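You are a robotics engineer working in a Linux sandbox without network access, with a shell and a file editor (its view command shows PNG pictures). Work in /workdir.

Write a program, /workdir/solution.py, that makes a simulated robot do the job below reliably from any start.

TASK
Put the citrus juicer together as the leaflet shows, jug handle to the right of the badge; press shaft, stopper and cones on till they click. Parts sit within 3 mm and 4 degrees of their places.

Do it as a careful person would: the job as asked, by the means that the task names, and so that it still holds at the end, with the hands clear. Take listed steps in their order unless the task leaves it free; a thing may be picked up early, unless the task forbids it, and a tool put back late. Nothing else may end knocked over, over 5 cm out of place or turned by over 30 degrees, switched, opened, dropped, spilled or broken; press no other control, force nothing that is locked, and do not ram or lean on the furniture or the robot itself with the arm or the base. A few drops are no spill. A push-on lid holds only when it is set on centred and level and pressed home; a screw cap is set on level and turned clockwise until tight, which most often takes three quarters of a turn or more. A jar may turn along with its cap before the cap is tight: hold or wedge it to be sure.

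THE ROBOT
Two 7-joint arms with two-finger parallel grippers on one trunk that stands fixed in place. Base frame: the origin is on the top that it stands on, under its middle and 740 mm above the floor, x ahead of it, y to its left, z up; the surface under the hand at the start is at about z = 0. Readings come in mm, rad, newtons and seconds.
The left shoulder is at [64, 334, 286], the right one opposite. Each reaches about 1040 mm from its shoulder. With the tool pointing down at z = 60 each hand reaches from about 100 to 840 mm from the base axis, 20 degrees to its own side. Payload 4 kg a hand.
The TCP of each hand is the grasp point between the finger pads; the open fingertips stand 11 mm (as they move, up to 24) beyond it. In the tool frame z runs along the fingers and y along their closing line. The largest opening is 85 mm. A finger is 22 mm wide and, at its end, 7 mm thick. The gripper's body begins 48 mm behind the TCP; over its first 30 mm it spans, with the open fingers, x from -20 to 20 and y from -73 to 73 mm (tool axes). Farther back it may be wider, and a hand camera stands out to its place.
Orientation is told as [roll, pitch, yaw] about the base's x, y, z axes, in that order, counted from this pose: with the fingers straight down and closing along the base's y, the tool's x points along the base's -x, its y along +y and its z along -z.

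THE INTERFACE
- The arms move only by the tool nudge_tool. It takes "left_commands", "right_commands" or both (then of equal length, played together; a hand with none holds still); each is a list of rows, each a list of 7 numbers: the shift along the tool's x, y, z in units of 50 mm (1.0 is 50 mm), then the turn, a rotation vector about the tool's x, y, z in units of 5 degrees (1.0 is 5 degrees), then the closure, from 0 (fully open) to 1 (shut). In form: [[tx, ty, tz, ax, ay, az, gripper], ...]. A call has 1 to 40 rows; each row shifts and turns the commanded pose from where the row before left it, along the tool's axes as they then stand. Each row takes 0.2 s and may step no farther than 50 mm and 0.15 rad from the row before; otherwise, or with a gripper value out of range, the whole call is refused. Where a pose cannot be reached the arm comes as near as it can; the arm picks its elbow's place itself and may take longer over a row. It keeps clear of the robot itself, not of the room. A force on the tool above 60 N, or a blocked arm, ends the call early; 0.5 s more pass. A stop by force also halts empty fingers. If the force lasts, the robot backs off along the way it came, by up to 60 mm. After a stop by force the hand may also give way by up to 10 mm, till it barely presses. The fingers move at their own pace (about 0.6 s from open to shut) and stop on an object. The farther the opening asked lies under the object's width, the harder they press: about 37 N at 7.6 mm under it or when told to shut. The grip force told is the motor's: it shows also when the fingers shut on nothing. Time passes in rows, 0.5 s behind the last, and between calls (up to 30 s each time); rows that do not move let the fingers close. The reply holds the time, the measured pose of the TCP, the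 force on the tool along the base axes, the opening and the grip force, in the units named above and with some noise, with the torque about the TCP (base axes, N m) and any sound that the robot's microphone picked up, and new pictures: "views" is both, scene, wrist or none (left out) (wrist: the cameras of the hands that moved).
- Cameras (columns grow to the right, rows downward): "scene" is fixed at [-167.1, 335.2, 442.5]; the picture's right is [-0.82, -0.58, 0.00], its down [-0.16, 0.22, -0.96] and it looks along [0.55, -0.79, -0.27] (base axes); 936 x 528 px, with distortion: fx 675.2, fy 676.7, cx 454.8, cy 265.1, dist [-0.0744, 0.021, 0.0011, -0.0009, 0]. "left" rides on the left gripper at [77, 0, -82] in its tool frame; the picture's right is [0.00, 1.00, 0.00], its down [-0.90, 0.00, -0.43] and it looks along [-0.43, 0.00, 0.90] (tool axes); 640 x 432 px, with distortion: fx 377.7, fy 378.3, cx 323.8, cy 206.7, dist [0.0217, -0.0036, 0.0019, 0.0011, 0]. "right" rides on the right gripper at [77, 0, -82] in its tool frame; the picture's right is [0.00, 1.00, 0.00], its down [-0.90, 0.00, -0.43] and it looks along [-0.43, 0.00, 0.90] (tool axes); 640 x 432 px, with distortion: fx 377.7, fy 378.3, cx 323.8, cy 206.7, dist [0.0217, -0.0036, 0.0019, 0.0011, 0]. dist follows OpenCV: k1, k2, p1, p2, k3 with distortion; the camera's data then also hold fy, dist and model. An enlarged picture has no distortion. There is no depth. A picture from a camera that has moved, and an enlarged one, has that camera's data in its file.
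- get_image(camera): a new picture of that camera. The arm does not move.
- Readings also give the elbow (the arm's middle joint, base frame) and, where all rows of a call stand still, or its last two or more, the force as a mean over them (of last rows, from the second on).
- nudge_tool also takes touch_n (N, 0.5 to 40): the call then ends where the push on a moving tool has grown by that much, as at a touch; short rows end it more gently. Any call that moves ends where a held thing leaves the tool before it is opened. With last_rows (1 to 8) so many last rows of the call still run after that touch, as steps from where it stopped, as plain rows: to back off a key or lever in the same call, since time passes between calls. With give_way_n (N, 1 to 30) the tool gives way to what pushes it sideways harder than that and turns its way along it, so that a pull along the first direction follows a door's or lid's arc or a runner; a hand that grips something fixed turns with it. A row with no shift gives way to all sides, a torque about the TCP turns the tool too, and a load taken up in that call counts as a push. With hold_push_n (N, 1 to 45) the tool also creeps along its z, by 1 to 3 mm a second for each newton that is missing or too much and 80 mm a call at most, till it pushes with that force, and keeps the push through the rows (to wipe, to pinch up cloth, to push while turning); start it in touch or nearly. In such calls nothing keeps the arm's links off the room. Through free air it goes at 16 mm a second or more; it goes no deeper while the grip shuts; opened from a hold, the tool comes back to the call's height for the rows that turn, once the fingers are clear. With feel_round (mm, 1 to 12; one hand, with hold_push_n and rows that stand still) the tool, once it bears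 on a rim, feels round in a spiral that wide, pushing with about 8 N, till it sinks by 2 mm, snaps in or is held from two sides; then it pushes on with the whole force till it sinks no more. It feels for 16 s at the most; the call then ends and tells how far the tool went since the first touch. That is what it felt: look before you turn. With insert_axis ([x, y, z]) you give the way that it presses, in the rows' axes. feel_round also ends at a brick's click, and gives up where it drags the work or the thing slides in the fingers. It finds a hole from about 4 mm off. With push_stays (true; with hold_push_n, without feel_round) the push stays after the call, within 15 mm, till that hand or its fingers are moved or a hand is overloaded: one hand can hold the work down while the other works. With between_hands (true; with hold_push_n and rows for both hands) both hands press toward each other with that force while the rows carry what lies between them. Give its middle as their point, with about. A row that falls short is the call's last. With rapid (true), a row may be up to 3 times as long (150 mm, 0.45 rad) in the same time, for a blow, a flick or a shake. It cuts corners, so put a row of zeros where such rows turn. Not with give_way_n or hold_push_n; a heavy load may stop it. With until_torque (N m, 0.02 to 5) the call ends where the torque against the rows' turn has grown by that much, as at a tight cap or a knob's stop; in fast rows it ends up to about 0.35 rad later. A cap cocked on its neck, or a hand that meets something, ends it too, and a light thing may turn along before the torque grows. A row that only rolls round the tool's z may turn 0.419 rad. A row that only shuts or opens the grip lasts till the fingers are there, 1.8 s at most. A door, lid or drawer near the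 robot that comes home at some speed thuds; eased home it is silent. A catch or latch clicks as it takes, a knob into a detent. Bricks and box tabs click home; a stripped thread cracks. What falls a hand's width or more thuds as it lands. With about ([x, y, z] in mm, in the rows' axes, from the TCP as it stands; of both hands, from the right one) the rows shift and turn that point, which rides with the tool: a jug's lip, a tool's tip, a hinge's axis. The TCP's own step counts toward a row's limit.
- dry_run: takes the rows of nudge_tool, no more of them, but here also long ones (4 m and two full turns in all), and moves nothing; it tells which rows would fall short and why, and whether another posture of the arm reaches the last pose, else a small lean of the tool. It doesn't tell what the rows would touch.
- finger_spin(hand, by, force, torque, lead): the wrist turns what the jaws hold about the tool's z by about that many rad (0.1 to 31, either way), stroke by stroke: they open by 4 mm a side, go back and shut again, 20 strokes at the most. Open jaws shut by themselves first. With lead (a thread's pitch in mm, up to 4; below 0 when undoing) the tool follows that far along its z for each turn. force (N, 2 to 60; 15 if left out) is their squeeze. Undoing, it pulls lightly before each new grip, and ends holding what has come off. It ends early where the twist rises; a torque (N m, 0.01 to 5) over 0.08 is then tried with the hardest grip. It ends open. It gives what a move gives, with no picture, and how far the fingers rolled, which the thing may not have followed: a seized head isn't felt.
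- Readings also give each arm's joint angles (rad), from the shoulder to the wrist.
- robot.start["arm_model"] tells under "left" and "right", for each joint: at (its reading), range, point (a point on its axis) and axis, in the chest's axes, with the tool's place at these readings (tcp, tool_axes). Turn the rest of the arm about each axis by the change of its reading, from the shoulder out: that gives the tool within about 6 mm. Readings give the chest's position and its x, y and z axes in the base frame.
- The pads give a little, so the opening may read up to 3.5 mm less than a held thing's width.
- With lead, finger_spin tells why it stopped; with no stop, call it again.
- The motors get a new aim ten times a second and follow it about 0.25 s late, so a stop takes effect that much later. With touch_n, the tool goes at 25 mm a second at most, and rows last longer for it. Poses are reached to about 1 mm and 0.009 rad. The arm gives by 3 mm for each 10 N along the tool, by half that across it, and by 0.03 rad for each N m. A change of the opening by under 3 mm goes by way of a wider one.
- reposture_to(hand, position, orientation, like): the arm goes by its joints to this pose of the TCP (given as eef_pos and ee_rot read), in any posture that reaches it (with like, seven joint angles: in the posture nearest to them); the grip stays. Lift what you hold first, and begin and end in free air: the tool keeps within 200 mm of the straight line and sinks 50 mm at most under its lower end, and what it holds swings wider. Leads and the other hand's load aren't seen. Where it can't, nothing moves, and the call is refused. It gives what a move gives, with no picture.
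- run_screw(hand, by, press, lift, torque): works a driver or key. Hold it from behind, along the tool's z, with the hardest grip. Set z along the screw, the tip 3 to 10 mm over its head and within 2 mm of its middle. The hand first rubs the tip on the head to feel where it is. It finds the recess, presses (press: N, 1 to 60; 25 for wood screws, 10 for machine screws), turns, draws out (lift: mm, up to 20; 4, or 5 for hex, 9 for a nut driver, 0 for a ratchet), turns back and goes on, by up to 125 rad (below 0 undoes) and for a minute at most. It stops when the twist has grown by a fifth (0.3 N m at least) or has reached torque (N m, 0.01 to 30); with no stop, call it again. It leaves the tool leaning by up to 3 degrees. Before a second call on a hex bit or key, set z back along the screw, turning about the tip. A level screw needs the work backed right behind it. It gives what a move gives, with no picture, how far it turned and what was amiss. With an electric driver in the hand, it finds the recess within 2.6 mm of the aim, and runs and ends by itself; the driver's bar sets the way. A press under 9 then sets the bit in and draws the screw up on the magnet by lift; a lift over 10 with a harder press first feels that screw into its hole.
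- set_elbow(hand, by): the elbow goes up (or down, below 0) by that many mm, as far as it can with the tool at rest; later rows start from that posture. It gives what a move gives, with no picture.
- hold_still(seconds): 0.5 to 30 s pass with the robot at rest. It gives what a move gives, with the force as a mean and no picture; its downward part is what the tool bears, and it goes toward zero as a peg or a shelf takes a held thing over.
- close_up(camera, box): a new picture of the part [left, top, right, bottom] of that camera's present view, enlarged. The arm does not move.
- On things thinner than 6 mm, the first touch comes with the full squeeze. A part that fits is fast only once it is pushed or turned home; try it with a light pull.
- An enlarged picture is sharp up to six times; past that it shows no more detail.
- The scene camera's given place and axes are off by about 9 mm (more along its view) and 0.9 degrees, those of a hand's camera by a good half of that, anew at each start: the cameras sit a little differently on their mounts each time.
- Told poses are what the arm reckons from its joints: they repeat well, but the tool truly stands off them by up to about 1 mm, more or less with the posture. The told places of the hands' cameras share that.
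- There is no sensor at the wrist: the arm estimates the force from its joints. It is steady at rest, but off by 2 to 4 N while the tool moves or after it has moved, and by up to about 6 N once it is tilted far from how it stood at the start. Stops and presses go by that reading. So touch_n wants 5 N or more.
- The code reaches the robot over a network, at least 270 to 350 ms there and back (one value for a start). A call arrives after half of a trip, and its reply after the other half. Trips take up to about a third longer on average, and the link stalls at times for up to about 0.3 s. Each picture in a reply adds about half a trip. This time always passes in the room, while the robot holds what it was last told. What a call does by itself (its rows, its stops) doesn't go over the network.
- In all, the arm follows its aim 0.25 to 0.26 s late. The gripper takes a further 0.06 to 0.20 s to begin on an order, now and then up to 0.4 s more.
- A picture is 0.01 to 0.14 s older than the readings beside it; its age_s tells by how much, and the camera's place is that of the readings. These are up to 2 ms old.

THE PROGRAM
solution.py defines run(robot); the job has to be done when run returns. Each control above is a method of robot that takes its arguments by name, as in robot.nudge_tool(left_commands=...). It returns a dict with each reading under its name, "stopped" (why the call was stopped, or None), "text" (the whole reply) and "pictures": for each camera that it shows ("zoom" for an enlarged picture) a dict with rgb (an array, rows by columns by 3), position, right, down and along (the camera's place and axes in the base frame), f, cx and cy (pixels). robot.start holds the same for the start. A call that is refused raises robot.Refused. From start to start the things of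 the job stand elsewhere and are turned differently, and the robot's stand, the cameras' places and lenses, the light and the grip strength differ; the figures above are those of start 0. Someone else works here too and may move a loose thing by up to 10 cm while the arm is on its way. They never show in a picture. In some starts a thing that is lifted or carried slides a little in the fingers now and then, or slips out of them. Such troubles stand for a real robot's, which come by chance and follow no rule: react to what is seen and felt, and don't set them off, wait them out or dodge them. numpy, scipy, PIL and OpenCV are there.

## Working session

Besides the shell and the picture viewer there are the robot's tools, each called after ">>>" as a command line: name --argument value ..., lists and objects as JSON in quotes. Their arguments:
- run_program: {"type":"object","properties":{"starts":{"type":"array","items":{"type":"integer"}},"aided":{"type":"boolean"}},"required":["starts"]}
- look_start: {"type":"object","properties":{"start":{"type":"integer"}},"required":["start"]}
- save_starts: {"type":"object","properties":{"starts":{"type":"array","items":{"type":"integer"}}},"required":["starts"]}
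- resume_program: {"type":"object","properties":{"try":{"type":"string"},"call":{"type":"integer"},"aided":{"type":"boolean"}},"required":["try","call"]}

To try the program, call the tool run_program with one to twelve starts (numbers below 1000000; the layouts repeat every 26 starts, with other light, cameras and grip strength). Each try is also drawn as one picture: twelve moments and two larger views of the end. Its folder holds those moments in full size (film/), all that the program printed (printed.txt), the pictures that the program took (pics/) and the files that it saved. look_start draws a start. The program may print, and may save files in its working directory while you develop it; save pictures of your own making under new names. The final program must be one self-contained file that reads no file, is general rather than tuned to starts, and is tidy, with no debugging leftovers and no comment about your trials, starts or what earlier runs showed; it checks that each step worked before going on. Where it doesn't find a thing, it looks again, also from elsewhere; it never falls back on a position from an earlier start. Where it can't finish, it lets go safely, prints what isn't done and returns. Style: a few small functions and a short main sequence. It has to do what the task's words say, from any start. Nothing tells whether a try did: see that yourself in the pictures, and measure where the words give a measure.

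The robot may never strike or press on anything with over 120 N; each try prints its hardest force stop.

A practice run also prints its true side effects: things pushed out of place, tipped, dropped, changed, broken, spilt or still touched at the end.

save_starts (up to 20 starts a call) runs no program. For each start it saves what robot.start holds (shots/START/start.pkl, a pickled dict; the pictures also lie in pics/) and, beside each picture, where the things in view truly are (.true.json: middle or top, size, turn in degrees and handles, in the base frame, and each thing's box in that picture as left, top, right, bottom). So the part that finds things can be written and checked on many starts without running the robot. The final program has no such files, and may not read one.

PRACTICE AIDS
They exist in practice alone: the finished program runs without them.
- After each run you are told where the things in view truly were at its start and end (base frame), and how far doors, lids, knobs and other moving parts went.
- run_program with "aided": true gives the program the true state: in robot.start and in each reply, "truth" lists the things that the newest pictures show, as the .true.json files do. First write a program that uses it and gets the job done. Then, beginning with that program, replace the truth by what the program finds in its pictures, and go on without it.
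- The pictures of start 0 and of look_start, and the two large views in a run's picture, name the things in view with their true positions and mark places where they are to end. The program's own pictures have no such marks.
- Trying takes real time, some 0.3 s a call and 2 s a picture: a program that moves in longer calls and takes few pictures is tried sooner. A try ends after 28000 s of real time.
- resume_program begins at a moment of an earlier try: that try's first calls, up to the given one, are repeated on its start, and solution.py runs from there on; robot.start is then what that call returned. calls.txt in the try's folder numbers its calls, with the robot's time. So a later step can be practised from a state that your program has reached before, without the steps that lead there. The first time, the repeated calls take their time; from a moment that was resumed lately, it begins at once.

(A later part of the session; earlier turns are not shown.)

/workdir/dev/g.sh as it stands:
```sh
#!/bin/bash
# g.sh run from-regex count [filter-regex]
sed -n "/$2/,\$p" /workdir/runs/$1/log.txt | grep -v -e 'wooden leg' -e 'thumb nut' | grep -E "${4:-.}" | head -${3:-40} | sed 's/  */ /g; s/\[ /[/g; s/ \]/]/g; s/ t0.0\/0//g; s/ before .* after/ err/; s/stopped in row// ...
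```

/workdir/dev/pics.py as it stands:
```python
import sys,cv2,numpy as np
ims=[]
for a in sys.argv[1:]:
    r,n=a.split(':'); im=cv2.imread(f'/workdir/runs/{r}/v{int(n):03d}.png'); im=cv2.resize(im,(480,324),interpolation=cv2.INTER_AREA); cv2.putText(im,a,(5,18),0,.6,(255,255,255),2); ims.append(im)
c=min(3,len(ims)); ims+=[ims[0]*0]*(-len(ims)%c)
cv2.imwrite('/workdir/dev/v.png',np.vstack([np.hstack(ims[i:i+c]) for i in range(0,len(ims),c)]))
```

>>> run_program --starts '[43,78,79,80,81,82,83,84,85,86,87,88]' --aided true

```text
start 43: the program ran to its end; ended at 799 s after 328 calls; force stops 0; side effects: none; picture: runs/055_start43/film.png
truly, at the start (base frame, mm): juicer base middle [215.0, 40.0, 35.0], turned -90.0 degrees; fine juice sieve middle [45.0, 167.0, 14.0], turned -105.0 degrees; pulp strainer middle [254.0, 305.0, 17.0], turned -82.0 degrees; pulp wiper middle [335.0, 46.0, 8.0], turned 87.0 degrees; dust cover middle [356.0, -154.0, 37.0], turned -89.0 degrees; drive shaft middle [390.0, 16.0, 52.0], turned -175.0 degrees; small reamer cone middle [401.0, 404.0, 20.0], turned 25.0 degrees; large reamer cone middle [383.0, -334.0, 27.0], turned -29.0 degrees; juicer leaflet middle [533.0, 56.0, 133.0], turned -91.0 degrees; press spindle middle [225.0, 535.0, 31.0], turned -90.0 degrees; spindle holder middle [225.0, 535.0, 15.0], turned -90.0 degrees; three-armed plate middle [327.0, 685.0, 9.0], turned -90.0 degrees
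truly, at the end (base frame, mm): juicer base middle [247.0, 89.0, 35.0], turned -90.0 degrees; juice jug middle [246.0, 83.0, 97.0], turned -90.0 degrees; fine juice sieve middle [45.0, 167.0, 14.0], turned -105.0 degrees; pulp strainer middle [254.0, 305.0, 17.0], turned -82.0 degrees; pulp wiper middle [335.0, 46.0, 8.0], turned 87.0 degrees; dust cover middle [356.0, -154.0, 37.0], turned -89.0 degrees; drive shaft middle [247.0, 89.0, 114.0], turned -143.0 degrees; spout stopper middle [87.0, 10.0, 11.0], turned -168.0 degrees; small reamer cone middle [401.0, 404.0, 20.0], turned 25.0 degrees; large reamer cone middle [383.0, -334.0, 27.0], turned -29.0 degrees; press spindle middle [225.0, 535.0, 31.0], turned -90.0 degrees; spindle holder middle [225.0, 535.0, 15.0], turned -90.0 degrees
#37 Setback: the camera's pictures do not agree
#183 Setback: the spout stopper is not where it was
#211 Setback: the spout stopper is not where it was
#239 Setback: the spout stopper is not where it was
#267 Setback: the spout stopper is not where it was
#295 Setback: the spout stopper is not where it was
#323 Setback: the spout stopper is not where it was
#323 Giving up: too many setbacks. Not done: spout stopper, fine juice sieve, pulp strainer, pulp wiper, small reamer cone, large reamer cone, dust cover
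#328 BAD ['stopper 251.8 0 0', 'sieve 246.8 0 0']

start 78: the program ran to its end; ended at 850 s after 383 calls; force stops 0; side effects: none; picture: runs/055_start78/film.png
truly, at the start (base frame, mm): juicer base middle [315.0, -660.0, 35.0], turned -90.0 degrees; juice jug middle [255.0, -877.0, 35.0], turned -50.0 degrees; fine juice sieve middle [231.0, -473.0, 14.0], turned -3.0 degrees; pulp strainer middle [436.0, -329.0, 17.0], turned 73.0 degrees; pulp wiper middle [449.0, -641.0, 8.0], turned 110.0 degrees; dust cover middle [453.0, -896.0, 37.0], turned -97.0 degrees; drive shaft middle [368.0, -469.0, 52.0], turned 125.0 degrees; spout stopper middle [488.0, -1059.0, 11.0], turned -55.0 degrees; small reamer cone middle [280.0, -324.0, 20.0], turned 166.0 degrees; large reamer cone middle [343.0, -1061.0, 27.0], turned 62.0 degrees; press spindle middle [325.0, -165.0, 31.0], turned -90.0 degrees; three-armed plate middle [427.0, -15.0, 9.0], turned -90.0 degrees; wooden leg middle [300.0, -80.0, 30.0], turned -90.0 degrees; spindle holder middle [325.0, -165.0, 15.0], turned -90.0 degrees; pasta press leaflet middle [629.0, 170.0, 133.0], turned -90.0 degrees
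truly, at the end (base frame, mm): juicer base middle [315.0, -660.0, 35.0], turned -90.0 degrees; juice jug middle [315.0, -667.0, 97.0], turned -90.0 degrees; fine juice sieve middle [315.0, -661.0, 133.0], turned 26.0 degrees; pulp strainer middle [314.0, -661.0, 144.0], turned 73.0 degrees; pulp wiper middle [315.0, -660.0, 138.0], turned 90.0 degrees; dust cover middle [314.0, -660.0, 191.0], turned -97.0 degrees; drive shaft middle [315.0, -660.0, 114.0], turned 96.0 degrees; spout stopper middle [314.0, -584.0, 127.0], turned 110.0 degrees; small reamer cone middle [315.0, -660.0, 167.0], turned 107.0 degrees; large reamer cone middle [315.0, -660.0, 177.0], turned 79.0 degrees
#383 ALL GOOD []

start 79: the program ran to its end; ended at 795 s after 397 calls; force stops 0; side effects: none; picture: runs/055_start79/film.png
truly, at the start (base frame, mm): juicer base middle [273.0, -177.0, 35.0], turned -115.0 degrees; juice jug middle [217.0, -454.0, 35.0], turned 96.0 degrees; fine juice sieve middle [250.0, 20.0, 14.0], turned 144.0 degrees; pulp strainer middle [457.0, 195.0, 17.0], turned -139.0 degrees; pulp wiper middle [434.0, -170.0, 8.0], turned -83.0 degrees; dust cover middle [438.0, -377.0, 37.0], turned -106.0 degrees; drive shaft middle [305.0, 211.0, 52.0], turned 130.0 degrees; spout stopper middle [461.0, 79.0, 11.0], turned 13.0 degrees; small reamer cone middle [423.0, -30.0, 20.0], turned -81.0 degrees; large reamer cone middle [479.0, -534.0, 27.0], turned -24.0 degrees; juicer leaflet middle [629.0, -160.0, 133.0], turned -90.0 degrees; press spindle middle [325.0, 335.0, 31.0], turned -90.0 degrees; spindle holder middle [325.0, 335.0, 15.0], turned -90.0 degrees; wooden leg middle [300.0, 420.0, 30.0], turned -90.0 degrees
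truly, at the end (base frame, mm): juicer base middle [273.0, -177.0, 35.0], turned -115.0 degrees; juice jug middle [271.0, -183.0, 97.0], turned -114.0 degrees; fine juice sieve middle [272.0, -177.0, 133.0], turned 135.0 degrees; pulp strainer middle [272.0, -178.0, 144.0], turned 167.0 degrees; pulp wiper middle [273.0, -177.0, 138.0], turned -115.0 degrees; dust cover middle [272.0, -177.0, 191.0], turned -26.0 degrees; drive shaft middle [273.0, -177.0, 114.0], turned 165.0 degrees; spout stopper middle [304.0, -106.0, 127.0], turned 4.0 degrees; small reamer cone middle [273.0, -177.0, 167.0], turned -59.0 degrees; large reamer cone middle [273.0, -177.0, 177.0], turned 85.0 degrees; wooden leg middle [300.0, 540.0, 30.0], turned -90.0 degrees; wooden leg middle [300.0, 480.0, 30.0], turned -90.0 degrees; pasta press base middle [320.0, 670.0, 48.0], turned -90.0 degrees
#209 Setback: the pulp strainer is not where it was
#397 ALL GOOD []

start 80: the program ran to its end; ended at 1004 s after 501 calls; force stops 0; side effects: none; picture: runs/055_start80/film.png
truly, at the start (base frame, mm): juicer base middle [214.0, -204.0, 35.0], turned -50.0 degrees; juice jug middle [325.0, -415.0, 35.0], turned 178.0 degrees; fine juice sieve middle [131.0, -60.0, 14.0], turned -45.0 degrees; pulp strainer middle [204.0, 211.0, 17.0], turned -142.0 degrees; pulp wiper middle [372.0, -70.0, 8.0], turned 25.0 degrees; dust cover middle [492.0, -241.0, 37.0], turned 72.0 degrees; drive shaft middle [331.0, -161.0, 52.0], turned -154.0 degrees; spout stopper middle [513.0, -389.0, 11.0], turned 175.0 degrees; small reamer cone middle [120.0, 89.0, 20.0], turned -135.0 degrees; large reamer cone middle [633.0, -334.0, 27.0], turned -46.0 degrees; juicer leaflet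 middle [487.0, 49.0, 133.0], turned -45.0 degrees
truly, at the end (base frame, mm): juicer base middle [214.0, -204.0, 35.0], turned -50.0 degrees; juice jug middle [218.0, -210.0, 97.0], turned -51.0 degrees; fine juice sieve middle [214.0, -206.0, 133.0], turned -61.0 degrees; pulp strainer middle [214.0, -205.0, 144.0], turned -59.0 degrees; pulp wiper middle [214.0, -205.0, 138.0], turned 131.0 degrees; dust cover middle [214.0, -206.0, 191.0], turned 131.0 degrees; drive shaft middle [214.0, -204.0, 114.0], turned -160.0 degrees; spout stopper middle [165.0, -146.0, 127.0], turned -75.0 degrees; small reamer cone middle [214.0, -204.0, 167.0], turned -170.0 degrees; large reamer cone middle [214.0, -204.0, 177.0], turned 40.0 degrees; juicer leaflet middle [487.0, 49.0, 133.0], turned -45.0 degrees
#204 Setback: the hand has met something or lost its load
#262 Setback: the hand has met something or lost its load
#347 ['heard: pop'] pulp wiper
#501 ALL GOOD []

start 81: the program ran to its end; ended at 924 s after 427 calls; force stops 0; side effects: none; picture: runs/055_start81/film.png
truly, at the start (base frame, mm): juicer base middle [212.0, 129.0, 35.0], turned -156.0 degrees; juice jug middle [133.0, -121.0, 35.0], turned 91.0 degrees; fine juice sieve middle [216.0, 422.0, 14.0], turned 79.0 degrees; pulp strainer middle [394.0, 302.0, 17.0], turned -89.0 degrees; pulp wiper middle [375.0, 150.0, 8.0], turned 58.0 degrees; dust cover middle [337.0, -71.0, 37.0], turned -56.0 degrees; drive shaft middle [341.0, 409.0, 52.0], turned 33.0 degrees; spout stopper middle [288.0, 307.0, 11.0], turned -158.0 degrees; small reamer cone middle [542.0, 373.0, 20.0], turned 149.0 degrees; large reamer cone middle [464.0, -233.0, 27.0], turned 18.0 degrees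; juicer leaflet middle [579.0, 90.0, 133.0], turned -90.0 degrees; press spindle middle [275.0, 585.0, 31.0], turned -90.0 degrees; spindle holder middle [275.0, 585.0, 15.0], turned -90.0 degrees; wooden leg middle [250.0, 670.0, 30.0], turned -90.0 degrees; three-armed plate middle [377.0, 735.0, 9.0], turned -90.0 degrees; wooden leg middle [250.0, 730.0, 30.0], turned -90.0 degrees
truly, at the end (base frame, mm): juicer base middle [212.0, 129.0, 35.0], turned -156.0 degrees; juice jug middle [206.0, 127.0, 97.0], turned -156.0 degrees; fine juice sieve middle [211.0, 129.0, 133.0], turned 177.0 degrees; pulp strainer middle [211.0, 129.0, 144.0], turned 86.0 degrees; pulp wiper middle [212.0, 130.0, 138.0], turned -155.0 degrees; dust cover middle [210.0, 130.0, 191.0], turned -1.0 degrees; drive shaft middle [212.0, 129.0, 114.0], turned 27.0 degrees; spout stopper middle [282.0, 161.0, 127.0], turned 32.0 degrees; small reamer cone middle [212.0, 129.0, 167.0], turned -7.0 degrees; large reamer cone middle [212.0, 129.0, 177.0], turned 44.0 degrees; press spindle middle [275.0, 585.0, 31.0], turned -90.0 degrees; wooden leg middle [250.0, 670.0, 30.0], turned -90.0 degrees; wooden leg middle [250.0, 730.0, 30.0], turned -90.0 degrees; thumb nut middle [185.0, 665.0, 7.0], turned -90.0 degrees; spindle holder middle [275.0, 585.0, 15.0], turned -90.0 degrees; thumb nut middle [185.0, 730.0, 7.0], turned -90.0 degrees
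#383 Setback: the dust cover is not where it was
#427 ALL GOOD []

start 82: the program ran to its end; ended at 989 s after 471 calls; force stops 0; side effects: none; picture: runs/055_start82/film.png
truly, at the start (base frame, mm): juicer base middle [337.0, -177.0, 35.0], turned 87.0 degrees; juice jug middle [262.0, -430.0, 35.0], turned -109.0 degrees; fine juice sieve middle [145.0, 58.0, 14.0], turned -83.0 degrees; pulp strainer middle [365.0, 82.0, 17.0], turned -92.0 degrees; pulp wiper middle [460.0, -58.0, 8.0], turned -179.0 degrees; dust cover middle [458.0, -391.0, 37.0], turned -91.0 degrees; drive shaft middle [456.0, 187.0, 52.0], turned 38.0 degrees; spout stopper middle [303.0, -16.0, 11.0], turned 144.0 degrees; small reamer cone middle [343.0, 203.0, 20.0], turned -54.0 degrees; large reamer cone middle [351.0, -633.0, 27.0], turned -152.0 degrees; juicer leaflet middle [629.0, -160.0, 133.0], turned -90.0 degrees; press spindle middle [325.0, 335.0, 31.0], turned -90.0 degrees; spindle holder middle [325.0, 335.0, 15.0], turned -90.0 degrees; wooden leg middle [300.0, 420.0, 30.0], turned -90.0 degrees
truly, at the end (base frame, mm): juicer base middle [298.0, -112.0, 35.0], turned 85.0 degrees; juice jug middle [300.0, -107.0, 97.0], turned 84.0 degrees; fine juice sieve middle [298.0, -112.0, 133.0], turned 167.0 degrees; pulp strainer middle [298.0, -112.0, 144.0], turned 171.0 degrees; pulp wiper middle [298.0, -112.0, 138.0], turned 85.0 degrees; dust cover middle [297.0, -111.0, 191.0], turned -6.0 degrees; drive shaft middle [298.0, -112.0, 114.0], turned 108.0 degrees; spout stopper middle [290.0, -189.0, 127.0], turned 46.0 degrees; small reamer cone middle [298.0, -112.0, 167.0], turned -46.0 degrees; large reamer cone middle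 [298.0, -112.0, 177.0], turned 100.0 degrees; wooden leg middle [300.0, 540.0, 30.0], turned -90.0 degrees; wooden leg middle [300.0, 480.0, 30.0], turned -90.0 degrees; pasta press base middle [320.0, 670.0, 48.0], turned -90.0 degrees
#37 Setback: the camera's pictures do not agree
#154 ['heard: pop'] spout stopper
#170 Setback: the spout stopper does not go home
#471 ALL GOOD []

start 83: the program ran to its end; ended at 988 s after 568 calls; force stops 0; side effects: none; picture: runs/055_start83/film.png
truly, at the start (base frame, mm): juicer base middle [268.0, -689.0, 35.0], turned -95.0 degrees; juice jug middle [154.0, -948.0, 35.0], turned 109.0 degrees; fine juice sieve middle [297.0, -517.0, 14.0], turned -96.0 degrees; pulp strainer middle [466.0, -409.0, 17.0], turned -133.0 degrees; pulp wiper middle [493.0, -684.0, 8.0], turned -87.0 degrees; dust cover middle [399.0, -911.0, 37.0], turned -117.0 degrees; drive shaft middle [409.0, -608.0, 52.0], turned 169.0 degrees; spout stopper middle [387.0, -790.0, 11.0], turned 156.0 degrees; small reamer cone middle [209.0, -394.0, 20.0], turned 116.0 degrees; large reamer cone middle [301.0, -1166.0, 27.0], turned -69.0 degrees; pasta press leaflet middle [629.0, 70.0, 133.0], turned -90.0 degrees; three-armed plate middle [427.0, -115.0, 9.0], turned -90.0 degrees; wooden leg middle [300.0, -60.0, 30.0], turned -90.0 degrees; wooden leg middle [300.0, -120.0, 30.0], turned -90.0 degrees; wooden leg middle [300.0, -180.0, 30.0], turned -90.0 degrees; pasta press base middle [320.0, 70.0, 48.0], turned -90.0 degrees
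truly, at the end (base frame, mm): juicer base middle [268.0, -689.0, 35.0], turned -95.0 degrees; juice jug middle [267.0, -695.0, 97.0], turned -95.0 degrees; fine juice sieve middle [268.0, -688.0, 133.0], turned -26.0 degrees; pulp strainer middle [268.0, -689.0, 144.0], turned 163.0 degrees; pulp wiper middle [268.0, -689.0, 138.0], turned -94.0 degrees; dust cover middle [268.0, -689.0, 191.0], turned -61.0 degrees; drive shaft middle [268.0, -689.0, 114.0], turned 164.0 degrees; spout stopper middle [275.0, -612.0, 127.0], turned 149.0 degrees; small reamer cone middle [268.0, -689.0, 167.0], turned 81.0 degrees; large reamer cone middle [268.0, -689.0, 177.0], turned -53.0 degrees
#292 ['heard: pop'] small reamer cone
#564 Not done: a catch is open and does not click when pressed.
#568 ALL GOOD []

start 84: the program ran to its end; ended at 940 s after 450 calls; force stops 0; side effects: none; picture: runs/055_start84/film.png
truly, at the start (base frame, mm): juicer base middle [316.0, -367.0, 35.0], turned -87.0 degrees; juice jug middle [261.0, -555.0, 35.0], turned 12.0 degrees; fine juice sieve middle [181.0, -137.0, 14.0], turned 94.0 degrees; pulp strainer middle [397.0, -146.0, 17.0], turned -53.0 degrees; pulp wiper middle [448.0, -371.0, 8.0], turned -103.0 degrees; dust cover middle [451.0, -570.0, 37.0], turned -83.0 degrees; drive shaft middle [436.0, -456.0, 52.0], turned -78.0 degrees; spout stopper middle [525.0, -740.0, 11.0], turned 143.0 degrees; small reamer cone middle [313.0, 5.0, 20.0], turned 170.0 degrees; large reamer cone middle [232.0, -754.0, 27.0], turned -55.0 degrees; spindle holder middle [325.0, 135.0, 15.0], turned -90.0 degrees; juicer leaflet middle [634.0, -356.0, 133.0], turned -89.0 degrees
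truly, at the end (base frame, mm): juicer base middle [316.0, -367.0, 35.0], turned -87.0 degrees; juice jug middle [316.0, -372.0, 97.0], turned -88.0 degrees; fine juice sieve middle [315.0, -367.0, 133.0], turned 48.0 degrees; pulp strainer middle [315.0, -367.0, 144.0], turned -66.0 degrees; pulp wiper middle [316.0, -367.0, 138.0], turned -87.0 degrees; dust cover middle [316.0, -367.0, 191.0], turned -31.0 degrees; drive shaft middle [316.0, -367.0, 114.0], turned -47.0 degrees; spout stopper middle [313.0, -289.0, 127.0], turned -109.0 degrees; small reamer cone middle [316.0, -367.0, 167.0], turned 153.0 degrees; large reamer cone middle [316.0, -367.0, 177.0], turned 52.0 degrees
#190 Setback: the hand has met something or lost its load
#308 ['heard: thud'] small reamer cone
#308 Setback: the hand has met something or lost its load
#450 ALL GOOD []

start 85: the program ran to its end; ended at 897 s after 426 calls; force stops 0; side effects: none; picture: runs/055_start85/film.png
truly, at the start (base frame, mm): juicer base middle [232.0, -242.0, 35.0], turned -48.0 degrees; juice jug middle [339.0, -403.0, 35.0], turned -44.0 degrees; fine juice sieve middle [106.0, -137.0, 14.0], turned 131.0 degrees; pulp strainer middle [158.0, 96.0, 17.0], turned -19.0 degrees; pulp wiper middle [380.0, -156.0, 8.0], turned 56.0 degrees; dust cover middle [490.0, -267.0, 37.0], turned -48.0 degrees; drive shaft middle [165.0, -57.0, 52.0], turned 126.0 degrees; spout stopper middle [415.0, -513.0, 11.0], turned 167.0 degrees; small reamer cone middle [5.0, -214.0, 20.0], turned -143.0 degrees; large reamer cone middle [625.0, -449.0, 27.0], turned 155.0 degrees; juicer leaflet middle [500.0, -20.0, 133.0], turned -45.0 degrees
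truly, at the end (base frame, mm): juicer base middle [232.0, -242.0, 35.0], turned -48.0 degrees; juice jug middle [236.0, -246.0, 97.0], turned -47.0 degrees; fine juice sieve middle [232.0, -242.0, 133.0], turned 25.0 degrees; pulp strainer middle [231.0, -242.0, 144.0], turned -125.0 degrees; pulp wiper middle [232.0, -242.0, 138.0], turned 133.0 degrees; dust cover middle [231.0, -242.0, 191.0], turned -5.0 degrees; drive shaft middle [232.0, -242.0, 114.0], turned 155.0 degrees; spout stopper middle [180.0, -185.0, 127.0], turned 14.0 degrees; small reamer cone middle [232.0, -242.0, 167.0], turned -70.0 degrees; large reamer cone middle [232.0, -242.0, 177.0], turned 137.0 degrees; juicer leaflet middle [500.0, -20.0, 133.0], turned -45.0 degrees
#346 Setback: the large reamer cone is not where it was
#426 ALL GOOD []

start 86: the program ran to its end; ended at 855 s after 425 calls; force stops 0; side effects: none; picture: runs/055_start86/film.png
truly, at the start (base frame, mm): juicer base middle [358.0, -379.0, 35.0], turned -73.0 degrees; juice jug middle [111.0, -525.0, 35.0], turned -64.0 degrees; fine juice sieve middle [200.0, -149.0, 14.0], turned 141.0 degrees; pulp strainer middle [390.0, -183.0, 17.0], turned -115.0 degrees; pulp wiper middle [483.0, -391.0, 8.0], turned -96.0 degrees; dust cover middle [628.0, -638.0, 37.0], turned 164.0 degrees; drive shaft middle [225.0, -346.0, 52.0], turned -126.0 degrees; spout stopper middle [495.0, -542.0, 11.0], turned -84.0 degrees; small reamer cone middle [473.0, -37.0, 20.0], turned -158.0 degrees; large reamer cone middle [472.0, -746.0, 27.0], turned 177.0 degrees; juicer leaflet middle [625.0, -270.0, 133.0], turned -91.0 degrees; press spindle middle [325.0, 135.0, 31.0], turned -90.0 degrees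; spindle holder middle [325.0, 135.0, 15.0], turned -90.0 degrees
truly, at the end (base frame, mm): juicer base middle [358.0, -379.0, 35.0], turned -73.0 degrees; juice jug middle [361.0, -385.0, 97.0], turned -72.0 degrees; fine juice sieve middle [359.0, -378.0, 133.0], turned -7.0 degrees; pulp strainer middle [360.0, -378.0, 144.0], turned -173.0 degrees; pulp wiper middle [358.0, -379.0, 138.0], turned -73.0 degrees; dust cover middle [359.0, -378.0, 191.0], turned -119.0 degrees; drive shaft middle [358.0, -379.0, 114.0], turned -138.0 degrees; spout stopper middle [335.0, -306.0, 127.0], turned -97.0 degrees; small reamer cone middle [358.0, -379.0, 167.0], turned 144.0 degrees; large reamer cone middle [358.0, -379.0, 177.0], turned -135.0 degrees
#234 Setback: the hand has met something or lost its load
#425 ALL GOOD []

start 87: the program ran to its end; ended at 924 s after 445 calls; force stops 0; side effects: none; picture: runs/055_start87/film.png
truly, at the start (base frame, mm): juicer base middle [279.0, -189.0, 35.0], turned -46.0 degrees; juice jug middle [317.0, -447.0, 35.0], turned -126.0 degrees; fine juice sieve middle [126.0, -92.0, 14.0], turned -71.0 degrees; pulp strainer middle [214.0, 60.0, 17.0], turned -37.0 degrees; pulp wiper middle [342.0, -40.0, 8.0], turned 70.0 degrees; dust cover middle [463.0, -251.0, 37.0], turned -63.0 degrees; drive shaft middle [227.0, 223.0, 52.0], turned 140.0 degrees; spout stopper middle [424.0, -89.0, 11.0], turned -130.0 degrees; small reamer cone middle [98.0, 173.0, 20.0], turned 0.0 degrees; large reamer cone middle [580.0, -478.0, 27.0], turned -30.0 degrees; juicer leaflet middle [452.0, 85.0, 133.0], turned -45.0 degrees
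truly, at the end (base frame, mm): juicer base middle [279.0, -189.0, 35.0], turned -46.0 degrees; juice jug middle [283.0, -194.0, 97.0], turned -46.0 degrees; fine juice sieve middle [279.0, -190.0, 133.0], turned -103.0 degrees; pulp strainer middle [279.0, -190.0, 144.0], turned -129.0 degrees; pulp wiper middle [279.0, -189.0, 138.0], turned 135.0 degrees; dust cover middle [280.0, -190.0, 191.0], turned -35.0 degrees; drive shaft middle [279.0, -189.0, 114.0], turned 33.0 degrees; spout stopper middle [226.0, -134.0, 127.0], turned -177.0 degrees; small reamer cone middle [279.0, -189.0, 167.0], turned -2.0 degrees; large reamer cone middle [279.0, -189.0, 177.0], turned 57.0 degrees; juicer leaflet middle [452.0, 85.0, 133.0], turned -45.0 degrees
#107 Setback: the hand has met something or lost its load
#220 Setback: the hand has met something or lost its load
#445 ALL GOOD []

start 88: the program ran to its end; ended at 996 s after 479 calls; force stops 0; side effects: none; picture: runs/055_start88/film.png
truly, at the start (base frame, mm): juicer base middle [285.0, 79.0, 35.0], turned -69.0 degrees; juice jug middle [176.0, -135.0, 35.0], turned -177.0 degrees; fine juice sieve middle [208.0, 339.0, 14.0], turned 107.0 degrees; pulp strainer middle [457.0, 248.0, 17.0], turned -85.0 degrees; pulp wiper middle [444.0, -9.0, 8.0], turned -1.0 degrees; dust cover middle [425.0, -193.0, 37.0], turned -99.0 degrees; drive shaft middle [436.0, 115.0, 52.0], turned 95.0 degrees; spout stopper middle [438.0, 48.0, 11.0], turned -58.0 degrees; small reamer cone middle [367.0, 386.0, 20.0], turned -153.0 degrees; large reamer cone middle [338.0, -325.0, 27.0], turned -92.0 degrees; press spindle middle [325.0, 535.0, 31.0], turned -90.0 degrees; spindle holder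 middle [325.0, 535.0, 15.0], turned -90.0 degrees; wooden leg middle [300.0, 620.0, 30.0], turned -90.0 degrees; juicer leaflet middle [638.0, 68.0, 133.0], turned -91.0 degrees; wooden leg middle [300.0, 680.0, 30.0], turned -90.0 degrees; three-armed plate middle [427.0, 685.0, 9.0], turned -90.0 degrees
truly, at the end (base frame, mm): juicer base middle [285.0, 79.0, 35.0], turned -69.0 degrees; juice jug middle [287.0, 74.0, 97.0], turned -68.0 degrees; fine juice sieve middle [284.0, 79.0, 133.0], turned 97.0 degrees; pulp strainer middle [284.0, 80.0, 144.0], turned -21.0 degrees; pulp wiper middle [285.0, 79.0, 138.0], turned 112.0 degrees; dust cover middle [284.0, 80.0, 191.0], turned -21.0 degrees; drive shaft middle [285.0, 79.0, 114.0], turned 130.0 degrees; spout stopper middle [256.0, 151.0, 127.0], turned -52.0 degrees; small reamer cone middle [285.0, 79.0, 167.0], turned 139.0 degrees; large reamer cone middle [285.0, 79.0, 177.0], turned -73.0 degrees; wooden leg middle [300.0, 620.0, 30.0], turned -90.0 degrees; press spindle middle [325.0, 535.0, 31.0], turned -90.0 degrees
#234 Setback: the hand has met something or lost its load
#262 Setback: the hand has met something or lost its load
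#479 ALL GOOD []
```

```bash
cd /workdir && dev/g.sh 055_start43 'add_part spout' 60 '^ *(#|PRINT|plan|fit|> (pick|set|rel))' | sed -n '5,22p' | cut -c1-170; echo; dev/g.sh 055_start83 'add_part small' 70 '^ *(#|PRINT|plan|fit|sight_l|> (pick|set|rel|press))' | sed -n '4,62p' | cut -c1-165;  python dev/pics.py 055_start43:183 055_start43:211
```

```text
 fit v176 juice jug [245.8 89.6 62.] d [-0. -0. 0.] [0. 0. 0.] agr 0.76 err [-0.2 0.9 -0.] y-0.1 (0.1s)
 > pick spout stopper left
 #177 t413 rep l [248.5, 171.1, 210.6] [0. 24. 70.1] F [0.1, -0.6, 1.7] w 84.7 0.1 
 #178 t416 rep l [150.1, 6.9, 209.9] [0.1 24.1 -5.1] F [0.2, -0.4, 1.8] w 84.7 0.1 
 #179 t417 rep l [149.7, 6.8, 165.9] [0.1 24.1 -5.] F [-0.8, -0.3, 0.4] w 84.7 0.1 
 fit v180 spout stopper [86.9 10.9 0.] d [-0.1 -0.1 0.] [0. 0. 0.] agr 0.88 err [-0.1 0.9 0.] (0.0s)
 #181 t420 nud l [149.9, 6.8, 166.3] [0. 24. -5.] F [-0.4, 0.5, 0.5] w 33.9 0.0 
 #182 t425 nud l [102.4, 9.5, 60.9] [0.1 24.1 -5.] F [0.6, -0.6, 1.7] w 33.9 0.0 {'touch_n': 10} 
 fit v183 spout stopper [86.6 10.8 0.] d [-0.3 0.6 0.] [0. 0. 0.] agr 0.09 err [-0.4 0.8 0.] (0.0s)
 PRINT Setback: the spout stopper is not where it was
 #184 t428 nud l [102.7, 9.5, 60.9] [0. 24. -5.] F [0.3, -0.5, 0.7] w 45.8 0.0 
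 #185 t429 nud l [119.9, 8.2, 97.8] [0. 24. -5.] F [0.8, 0.3, 1.0] w 45.8 0.1 
 #186 t431 nud l [119.8, 8.1, 98.0] [0. 24. -5.] F [0.8, 0.4, 0.5] w 84.7 0.1 
 #187 t434 rep l [180.7, 80.7, 354.7] [-0.2 -0.2 7.5] F [1.0, -0.8, 1.3] w 84.7 0.0 
 #189 t438 rep l [79.0, 132.9, 271.7] [-0.1 -20.1 -20.5] F [-1.0, -1.3, 2.8] w 84.7 0.2 
 fit v191 juicer base [245.8 89.1 0.] d [-0.1 -0.2 0.] [0. 0. -0.] agr 0.66 err [-1.2 0.1 -0.] y0.4 (0.2s)
 fit v191 juicer base [245.7 89.2 0.] d [-0.2 -0.1 0.] [0. 0. 1.2] agr 0.47 err [-1.3 0.2 -0.] y0.1 (0.1s)
 #192 t444 rep l [241.3, 103.5, 273.9] [0. 0. 107.6] F [0.6, -0.5, 1.5] w 84.7 0.1 

 fit v251 drive shaft [268.4 -688.6 62.] d [-0.2 -0.1 0.] [0. 0. -0.] agr 0.83 err [0.4 0.4 0.] (0.1s)
 > pick small reamer cone right
 #252 t545 rep r [275.5, -426.0, 180.1] [0.4 -23.9 155.9] F [-3.0, 0.0, 0.4] w 85.1 0.0 
 fit v253 small reamer cone [208.8 -393.5 0.] d [-0.4 -0.2 0.] [0. 0. 0.] agr 0.79 err [-0.2 0.5 -0.2] (0.0s)
 #254 t547 nud r [275.4, -426.3, 179.9] [0.4 -24. 155.8] F [-2.5, -0.1, 0.1] w 54.5 0.0 
 #255 t553 nud r [231.5, -403.2, 74.5] [0.4 -24.1 155.8] F [-0.3, -1.0, -1.5] w 54.5 0.0 {'touch_n': 10} 
 fit v256 small reamer cone [209. -393.7 0.] d [0.2 -0.2 0.] [0. 0. 0.] agr 0.74 err [0. 0.3 -0.2] (0.0s)
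 #257 t558 nud r [213.0, -394.9, 29.3] [0.4 -24.1 155.8] F [-2.2, -1.5, 0.1] w 54.5 0.1 {'touch_n': 8} 
 #258 t560 nud r [213.3, -395.1, 29.4] [-0.1 -24. 156.1] F [-1.6, 1.4, -2.1] w 41.2 44.8 
 fit v259 small reamer cone [209.4 -393.2 0.] d [0.1 -0.2 0.] [0. 0. 0.] agr 0.73 err [1.4 -0.2 -0.2] (0.0s)
 fit v259 small reamer cone [209.1 -393.1 -0.4] d [-0.3 0.1 -0.4] [-0. -0.3 0.] agr 0.73 err [1. -0.1 -0.6] t0.3/0 (0.0s)
 sight_load v259 true slide [-1.3 0.3 0.3] tilt 0 yaw 0.0 (0.0s)
 #260 t562 nud r [213.0, -395.7, 69.0] [-0.1 -24. 156.1] F [-2.5, 1.0, -2.8] w 41.2 44.8 
 #261 t564 rep r [212.8, -395.3, 180.4] [-0.1 -24. 156.1] F [-2.6, -1.6, -3.0] w 41.2 44.6 
 #262 t568 rep r [270.1, -692.6, 212.8] [0. -24.3 121.6] F [-1.8, 1.0, 0.4] w 41.2 44.8 
 fit v263 small reamer cone [267.9 -688.4 183.1] d [-0.1 0.4 -0.3] [0.5 -1. 0.] agr 0.71 err [-0.4 -0.4 -0.2] t0.9/0 (0.0s)
 sight_load v263 true slide [-0.5 -0.5 0.4] tilt 0 yaw 0.0 (0.1s)
 fit v264 juicer base [268.3 -689.2 0.] d [-0.3 -0.2 0.] [0. 0. -0.] agr 0.62 err [0.3 -0.2 0.] y0.4 (0.5s)
 #265 t573 nud r [270.5, -692.3, 200.5] [0. -24.3 121.7] F [-3.4, 2.3, -0.9] w 41.2 44.6 {'touch_n': 7} 
 #266 t574 nud r [270.5, -692.3, 200.5] [0. -24.3 121.7] F [-2.7, 2.3, -1.2] w 41.2 44.8 
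 #267 t580 nud r [270.5, -692.5, 178.6] [0. -24.3 121.7] F [-1.3, -1.5, -0.7] w 41.2 43.9 {'touch_n': 7} 
 fit v268 small reamer cone [268.3 -688.3 149.1] d [-0.2 0.3 -0.2] [0.4 -0.2 0.] agr 0.75 err [0.2 0.6 -0.2] t0.5/0 (0.0s)
 sight_load v268 true slide [0.1 0.4 -0.1] tilt 0 yaw 0.0 (0.1s)
 > release right
 #269 t582 nud r [270.5, -692.6, 178.7] [0. -24.3 121.7] F [-0.2, -1.3, -1.1] w 54.5 0.1 
 #270 t584 nud r [280.7, -710.0, 224.2] [0. -24.2 121.7] F [-2.9, 0.5, -1.7] w 54.5 0.0 
 #271 t586 nud r [280.6, -709.8, 224.0] [0. -24.3 121.7] F [-3.2, 0.7, -2.6] w 85.1 0.2 
 #272 t588 rep r [265.5, -674.3, 294.6] [-0.1 0.1 100.3] F [-2.7, -0.1, 0.2] w 85.1 0.0 
 fit v274 small reamer cone [268. -688.5 149.4] d [-0.7 -0.3 2.4] [-0.1 0.1 -0.] agr 0.79 err [0. 0.4 1.2] t0.2/0 (0.1s)
 > press_home
 > press small reamer cone
 #275 t592 nud r [265.6, -674.5, 294.1] [-0.1 0. 100.3] F [-3.8, -0.9, -0.3] w 0.0 36.1 
 #276 t593 rep r [267.6, -689.1, 225.4] [-0.1 -0.1 100.3] F [-1.0, 0.9, 1.2] w 0.0 36.0 
 fit v277 juicer base [268.3 -688.8 0.] d [0.3 0.1 0.] [0. 0. -0.] agr 0.74 err [0.3 0.2 0.] y0.4 (0.6s)
 #278 t596 nud r [268.0, -689.1, 213.5] [0. -0.1 100.3] F [-2.1, -0.7, 1.3] w 0.0 36.0 
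 #279 t597 nud r [268.2, -689.3, 212.7] [-0.1 0. 100.3] F [-1.1, -1.2, 0.9] w 0.0 35.9 
 #280 t598 nud r [268.2, -689.5, 213.6] [-0.1 0. 100.3] F [-1.5, -0.7, 0.8] w 0.0 36.1 
 #281 t600 nud r [268.3, -689.6, 212.3] [-0.1 0. 100.3] F [-2.2, 0.5, 0.2] w 0.0 36.4 
 #282 t601 nud r [268.2, -689.4, 213.7] [-0.1 0. 100.3] F [-1.8, -0.1, 1.7] w 0.0 35.8 
 #283 t602 nud r [268.3, -689.7, 212.3] [-0.1 0. 100.3] F [-1.9, -0.7, 0.6] w 0.0 36.3 
 #284 t603 nud r [268.0, -689.5, 213.5] [-0.1 0. 100.3] F [-2.3, 0.2, -0.1] w 0.0 37.0 
 #285 t604 nud r [268.1, -689.7, 212.3] [-0.1 0. 100.3] F [-2.3, -0.2, 1.3] w 0.0 35.5 
 #286 t605 nud r [268.0, -689.0, 213.2] [-0.1 -0.1 100.3] F [-1.7, -0.9, -1.6] w 0.0 35.4 
 #287 t606 nud r [268.0, -689.2, 212.3] [-0.1 0. 100.3] F [-0.8, -1.3, 1.1] w 0.0 35.3 
 #288 t607 nud r [267.9, -689.1, 213.2] [-0.1 -0.1 100.3] F [-2.1, 0.0, -2.1] w 0.0 36.3 
 #289 t608 nud r [268.2, -689.4, 212.2] [-0.1 0. 100.3] F [-1.3, 1.0, 2.6] w 0.0 35.1 
 #290 t609 nud r [267.9, -688.9, 213.6] [0. -0.1 100.3] F [-2.3, 0.4, 0.6] w 0.0 35.4 
 #291 t610 nud r [268.4, -689.7, 211.4] [-0.1 0. 100.3] F [-2.3, 0.1, 2.3] w 0.0 35.8 ['heard: snap']
 PRINT ['heard: pop'] small reamer cone
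 #292 t612 nud r [267.8, -689.0, 214.2] [-0.1 0. 100.3] F [-2.4, -0.3, 1.0] w 0.0 36.1 ['heard: pop']
 #293 t613 nud r [268.1, -689.4, 226.0] [-0.1 0. 100.3] F [-1.3, 0.3, -3.5] w 0.0 35.7 
 #294 t615 nud r [268.1, -689.4, 225.5] [-0.1 0. 100.3] F [-0.6, 1.0, -2.4] w 85.1 0.0 
 > press drive shaft
 > press spout stopper
 #295 t617 nud r [268.1, -689.3, 225.5] [-0.1 0. 100.3] F [-0.4, 0.7, -1.4] w 0.0 37.0 
 #296 t620 rep r [274.5, -611.7, 209.8] [0. 0. 85.7] F [-2.6, -1.0, 0.5] w 0.0 36.4 
 #297 t621 rep r [274.7, -612.4, 176.5] [0.1 -0.1 85.7] F [-2.8, 0.4, 1.5] w 0.0 36.5 
 fit v298 juicer base [268.6 -688.3 0.] d [-0.4 -0.6 0.] [0. 0. -0.] agr 0.50 err [0.6 0.7 0.] y0.4 (0.5s)
 #299 t624 nud r [274.8, -612.0, 165.5] [0.1 -0.1 85.7] F [-2.5, -0.4, 1.2] w 0.0 36.5 
```

View /workdir/dev/v.png

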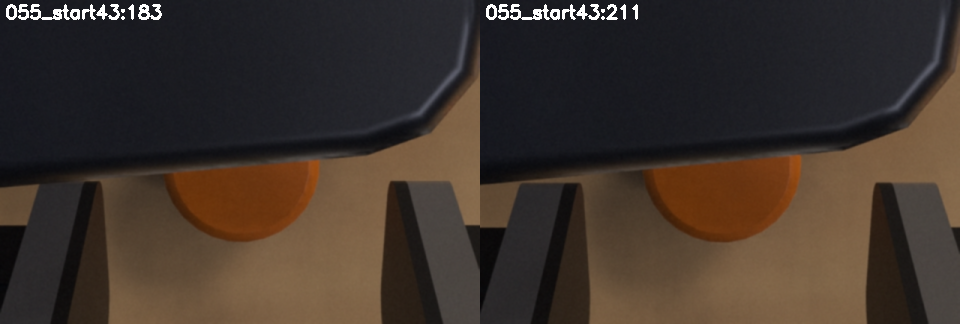

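```bash
cd /workdir && ls -t dev | head -40 | tr '\n' ' '; grep -n -E 'heard' runs/055_start83/log.txt | sed 's/  */ /g' | cut -c1-120; sed -n '292,296p' runs/055_start83/calls.txt; dev/g.sh 055_start82 '#14[3-9] ' 26 '^ *(#|PRINT|plan|fit|sight_l)' | cut -c1-150; dev/g.sh 055_start82 'add_part spout' 12 'fit|plan' | cut -c1-150
```

```text
v.png dbg.py kin.py drop.py few.py cone.py bias.py pics.py g.sh e7.py e6.py e5.py t13.py t9.py t12.py t11.py e4.py t10.py masks.py show.py ed.py e3.py lg.sh t8.py t5.py lay.png t7.py off.py t6.py mk.sh t4.py t3.py t.py t2.py e2.py e1.py v1.png rz.py m1.npy meas.py 124: #85 t195 nud r [267.4, -689.1, 190.5] [ 0. -0.1 55.5] F [-2.6, -0.9, 0.6] w 0.0 34.9 ['heard: snap']
232: #157 t352 nud r [274.6, -611.7, 163.1] [ 0. 0. 100.4] F [-0.8, -0.9, 0.6] w 0.0 36.2 ['heard: snap']
430: #291 t610 nud r [268.4, -689.7, 211.4] [ -0.1 0. 100.3] F [-2.3, 0.1, 2.3] w 0.0 35.8 ['heard: snap']
431: PRINT ['heard: pop'] small reamer cone
432: #292 t612 nud r [267.8, -689.0, 214.2] [ -0.1 0. 100.3] F [-2.4, -0.3, 1.0] w 0.0 36.1 ['heard: pop']
749: #535 t918 nud r [268.8, -689.1, 229.2] [ 0.1 0.1 115.5] F [-2.8, 1.4, -0.5] w 0.0 35.2 ['heard: snap']
292 611.6 s nudge_tool
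293 613.0 s nudge_tool
294 615.0 s nudge_tool
295 617.4 s nudge_tool
296 619.6 s reposture_to
 #143 t351 rep r [292.0, -183.3, 210.6] [0.1 -24. -107.9] F [0.6, 0.2, 0.6] w 84.8 0.1 
 #144 t354 rep r [297.8, 50.7, 210.4] [0.2 -23.9 -87.4] F [1.3, -2.0, 1.0] w 84.8 0.2 
 #145 t355 rep r [298.2, 49.7, 165.6] [0.1 -24. -87.5] F [0.8, 0.5, 1.5] w 84.8 0.1 
 fit v146 spout stopper [302.7 -15.4 0.] d [-0.3 -0.2 0.] [0. 0. 0.] agr 0.84 err [-0.3 0.6 0.] (0.0s)
 #147 t358 nud r [298.5, 49.5, 166.1] [0.1 -23.9 -87.5] F [1.1, 0.0, 1.5] w 34.0 0.1 
 #148 t363 nud r [302.0, 0.7, 60.5] [0.1 -23.9 -87.5] F [1.4, 0.4, 2.0] w 34.0 0.1 {'touch_n': 10} 
 fit v149 spout stopper [303.2 -15.5 0.] d [-0.3 -0.1 0.] [0. 0. 0.] agr 0.82 err [0.2 0.5 0.] (0.0s)
 #150 t367 nud r [302.8, -10.7, 35.5] [0.1 -23.9 -87.5] F [0.1, -0.2, 2.4] w 34.0 0.0 {'touch_n': 8} 
 #151 t369 nud r [303.0, -10.3, 35.8] [0.1 -23.9 -87.5] F [0.5, -0.8, 1.2] w 21.5 40.8 
 fit v152 spout stopper [303.1 -16.1 0.] d [-0.1 0.2 0.] [0. 0. 0.] agr 0.80 err [0.1 -0.1 0.] t0.0/1 (0.0s)
 fit v152 spout stopper [303.3 -15.3 0.2] d [0.2 0.8 0.2] [0.9 -0.4 -0.] agr 0.79 err [0.2 0.5 0.2] t1.0/1 (0.0s)
 sight_load v152 true slide [0.1 -0.1 -0.] tilt 1 yaw 0.0 (0.0s)
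 #153 t371 nud r [302.4, -9.9, 76.0] [0.1 -23.8 -87.5] F [1.2, -1.0, -0.3] w 21.5 41.4 
 PRINT ['heard: pop'] spout stopper
 #154 t375 rep r [302.9, -10.6, 359.8] [0.1 -24.2 -87.3] F [-0.1, -0.4, -0.3] w 21.5 40.3 ['heard: pop']
 #155 t377 rep r [293.4, -182.9, 359.6] [0.2 -23.8 -107.4] F [-0.6, 0.6, 1.0] w 21.5 40.8 
 #156 t380 rep r [293.6, -182.1, 176.8] [0.1 -23.9 -107.4] F [-0.6, -0.8, 2.4] w 21.5 40.6 
 fit v157 spout stopper [292.1 -187.2 141.2] d [0.2 0.5 0.1] [0.6 -0.6 -0.] agr 0.75 err [-0. -0.3 0.2] t0.8/1 (0.0s)
 sight_load v157 true slide [0.6 0.1 -0.3] tilt 1 yaw 0.0 (0.1s)
 fit v158 juicer base [297.8 -112.3 0.] d [0.5 0. 0.] [0. 0. 0.] agr 0.45 err [-0.2 -0.3 0.] y-0.5 (0.2s)
 #159 t385 nud r [293.6, -182.1, 163.9] [0.1 -24. -107.4] F [0.5, -1.0, 1.3] w 21.5 40.1 {'touch_n': 7} 
 #160 t386 nud r [293.7, -182.0, 164.0] [0.1 -23.9 -107.4] F [0.9, -0.3, 1.6] w 21.5 40.6 
 #161 t388 nud r [293.8, -181.7, 159.6] [0.1 -23.9 -107.4] F [0.7, 0.5, 2.9] w 21.5 40.8 {'touch_n': 7} [' 8 : TOUCH']
 fit v162 spout stopper [292.1 -187.5 123.6] d [0.3 -0.2 -0.2] [0.3 -0.7 0.] agr 0.76 err [-0. -0.5 -0.4] t0.8/1 (0.0s)
 sight_load v162 true slide [0.1 -0. -0.3] tilt 1 yaw 0.0 (0.1s)
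 #163 t390 nud r [293.6, -182.1, 163.2] [0.1 -23.9 -107.4] F [-0.6, -0.3, 0.4] w 21.5 40.7 
 plan right tilt 24 r 399 stopover None (0.8s)
 fit v141 juicer base [297.7 -112.1 0.] d [0.1 -0.3 0.] [0. 0. 0.] agr 0.46 err [-0.3 -0.1 0.] y-0.5 (0.2s)
 fit v142 juice jug [298.4 -110.9 62.] d [1.2 -0.6 0.] [0. 0. -0.1] agr 0.60 err [-0.1 -0.2 0.] y0.1 (0.1s)
 fit v142 juice jug [298.4 -110.9 62.] d [0. -0. 0.] [0. 0. 0.] agr 0.60 err [-0.1 -0.2 0.] y0.1 (0.1s)
 fit v146 spout stopper [302.7 -15.4 0.] d [-0.3 -0.2 0.] [0. 0. 0.] agr 0.84 err [-0.3 0.6 0.] (0.0s)
 fit v149 spout stopper [303.2 -15.5 0.] d [-0.3 -0.1 0.] [0. 0. 0.] agr 0.82 err [0.2 0.5 0.] (0.0s)
 fit v152 spout stopper [303.1 -16.1 0.] d [-0.1 0.2 0.] [0. 0. 0.] agr 0.80 err [0.1 -0.1 0.] t0.0/1 (0.0s)
 fit v152 spout stopper [303.3 -15.3 0.2] d [0.2 0.8 0.2] [0.9 -0.4 -0.] agr 0.79 err [0.2 0.5 0.2] t1.0/1 (0.0s)
 fit v157 spout stopper [292.1 -187.2 141.2] d [0.2 0.5 0.1] [0.6 -0.6 -0.] agr 0.75 err [-0. -0.3 0.2] t0.8/1 (0.0s)
 fit v158 juicer base [297.8 -112.3 0.] d [0.5 0. 0.] [0. 0. 0.] agr 0.45 err [-0.2 -0.3 0.] y-0.5 (0.2s)
 fit v162 spout stopper [292.1 -187.5 123.6] d [0.3 -0.2 -0.2] [0.3 -0.7 0.] agr 0.76 err [-0. -0.5 -0.4] t0.8/1 (0.0s)
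 fit v166 spout stopper [293.1 -187.4 124.] d [0.3 0.1 -0.] [0.5 -0.7 0.] agr 0.74 err [-1. -0.4 -0.] t0.8/1 (0.0s)
```

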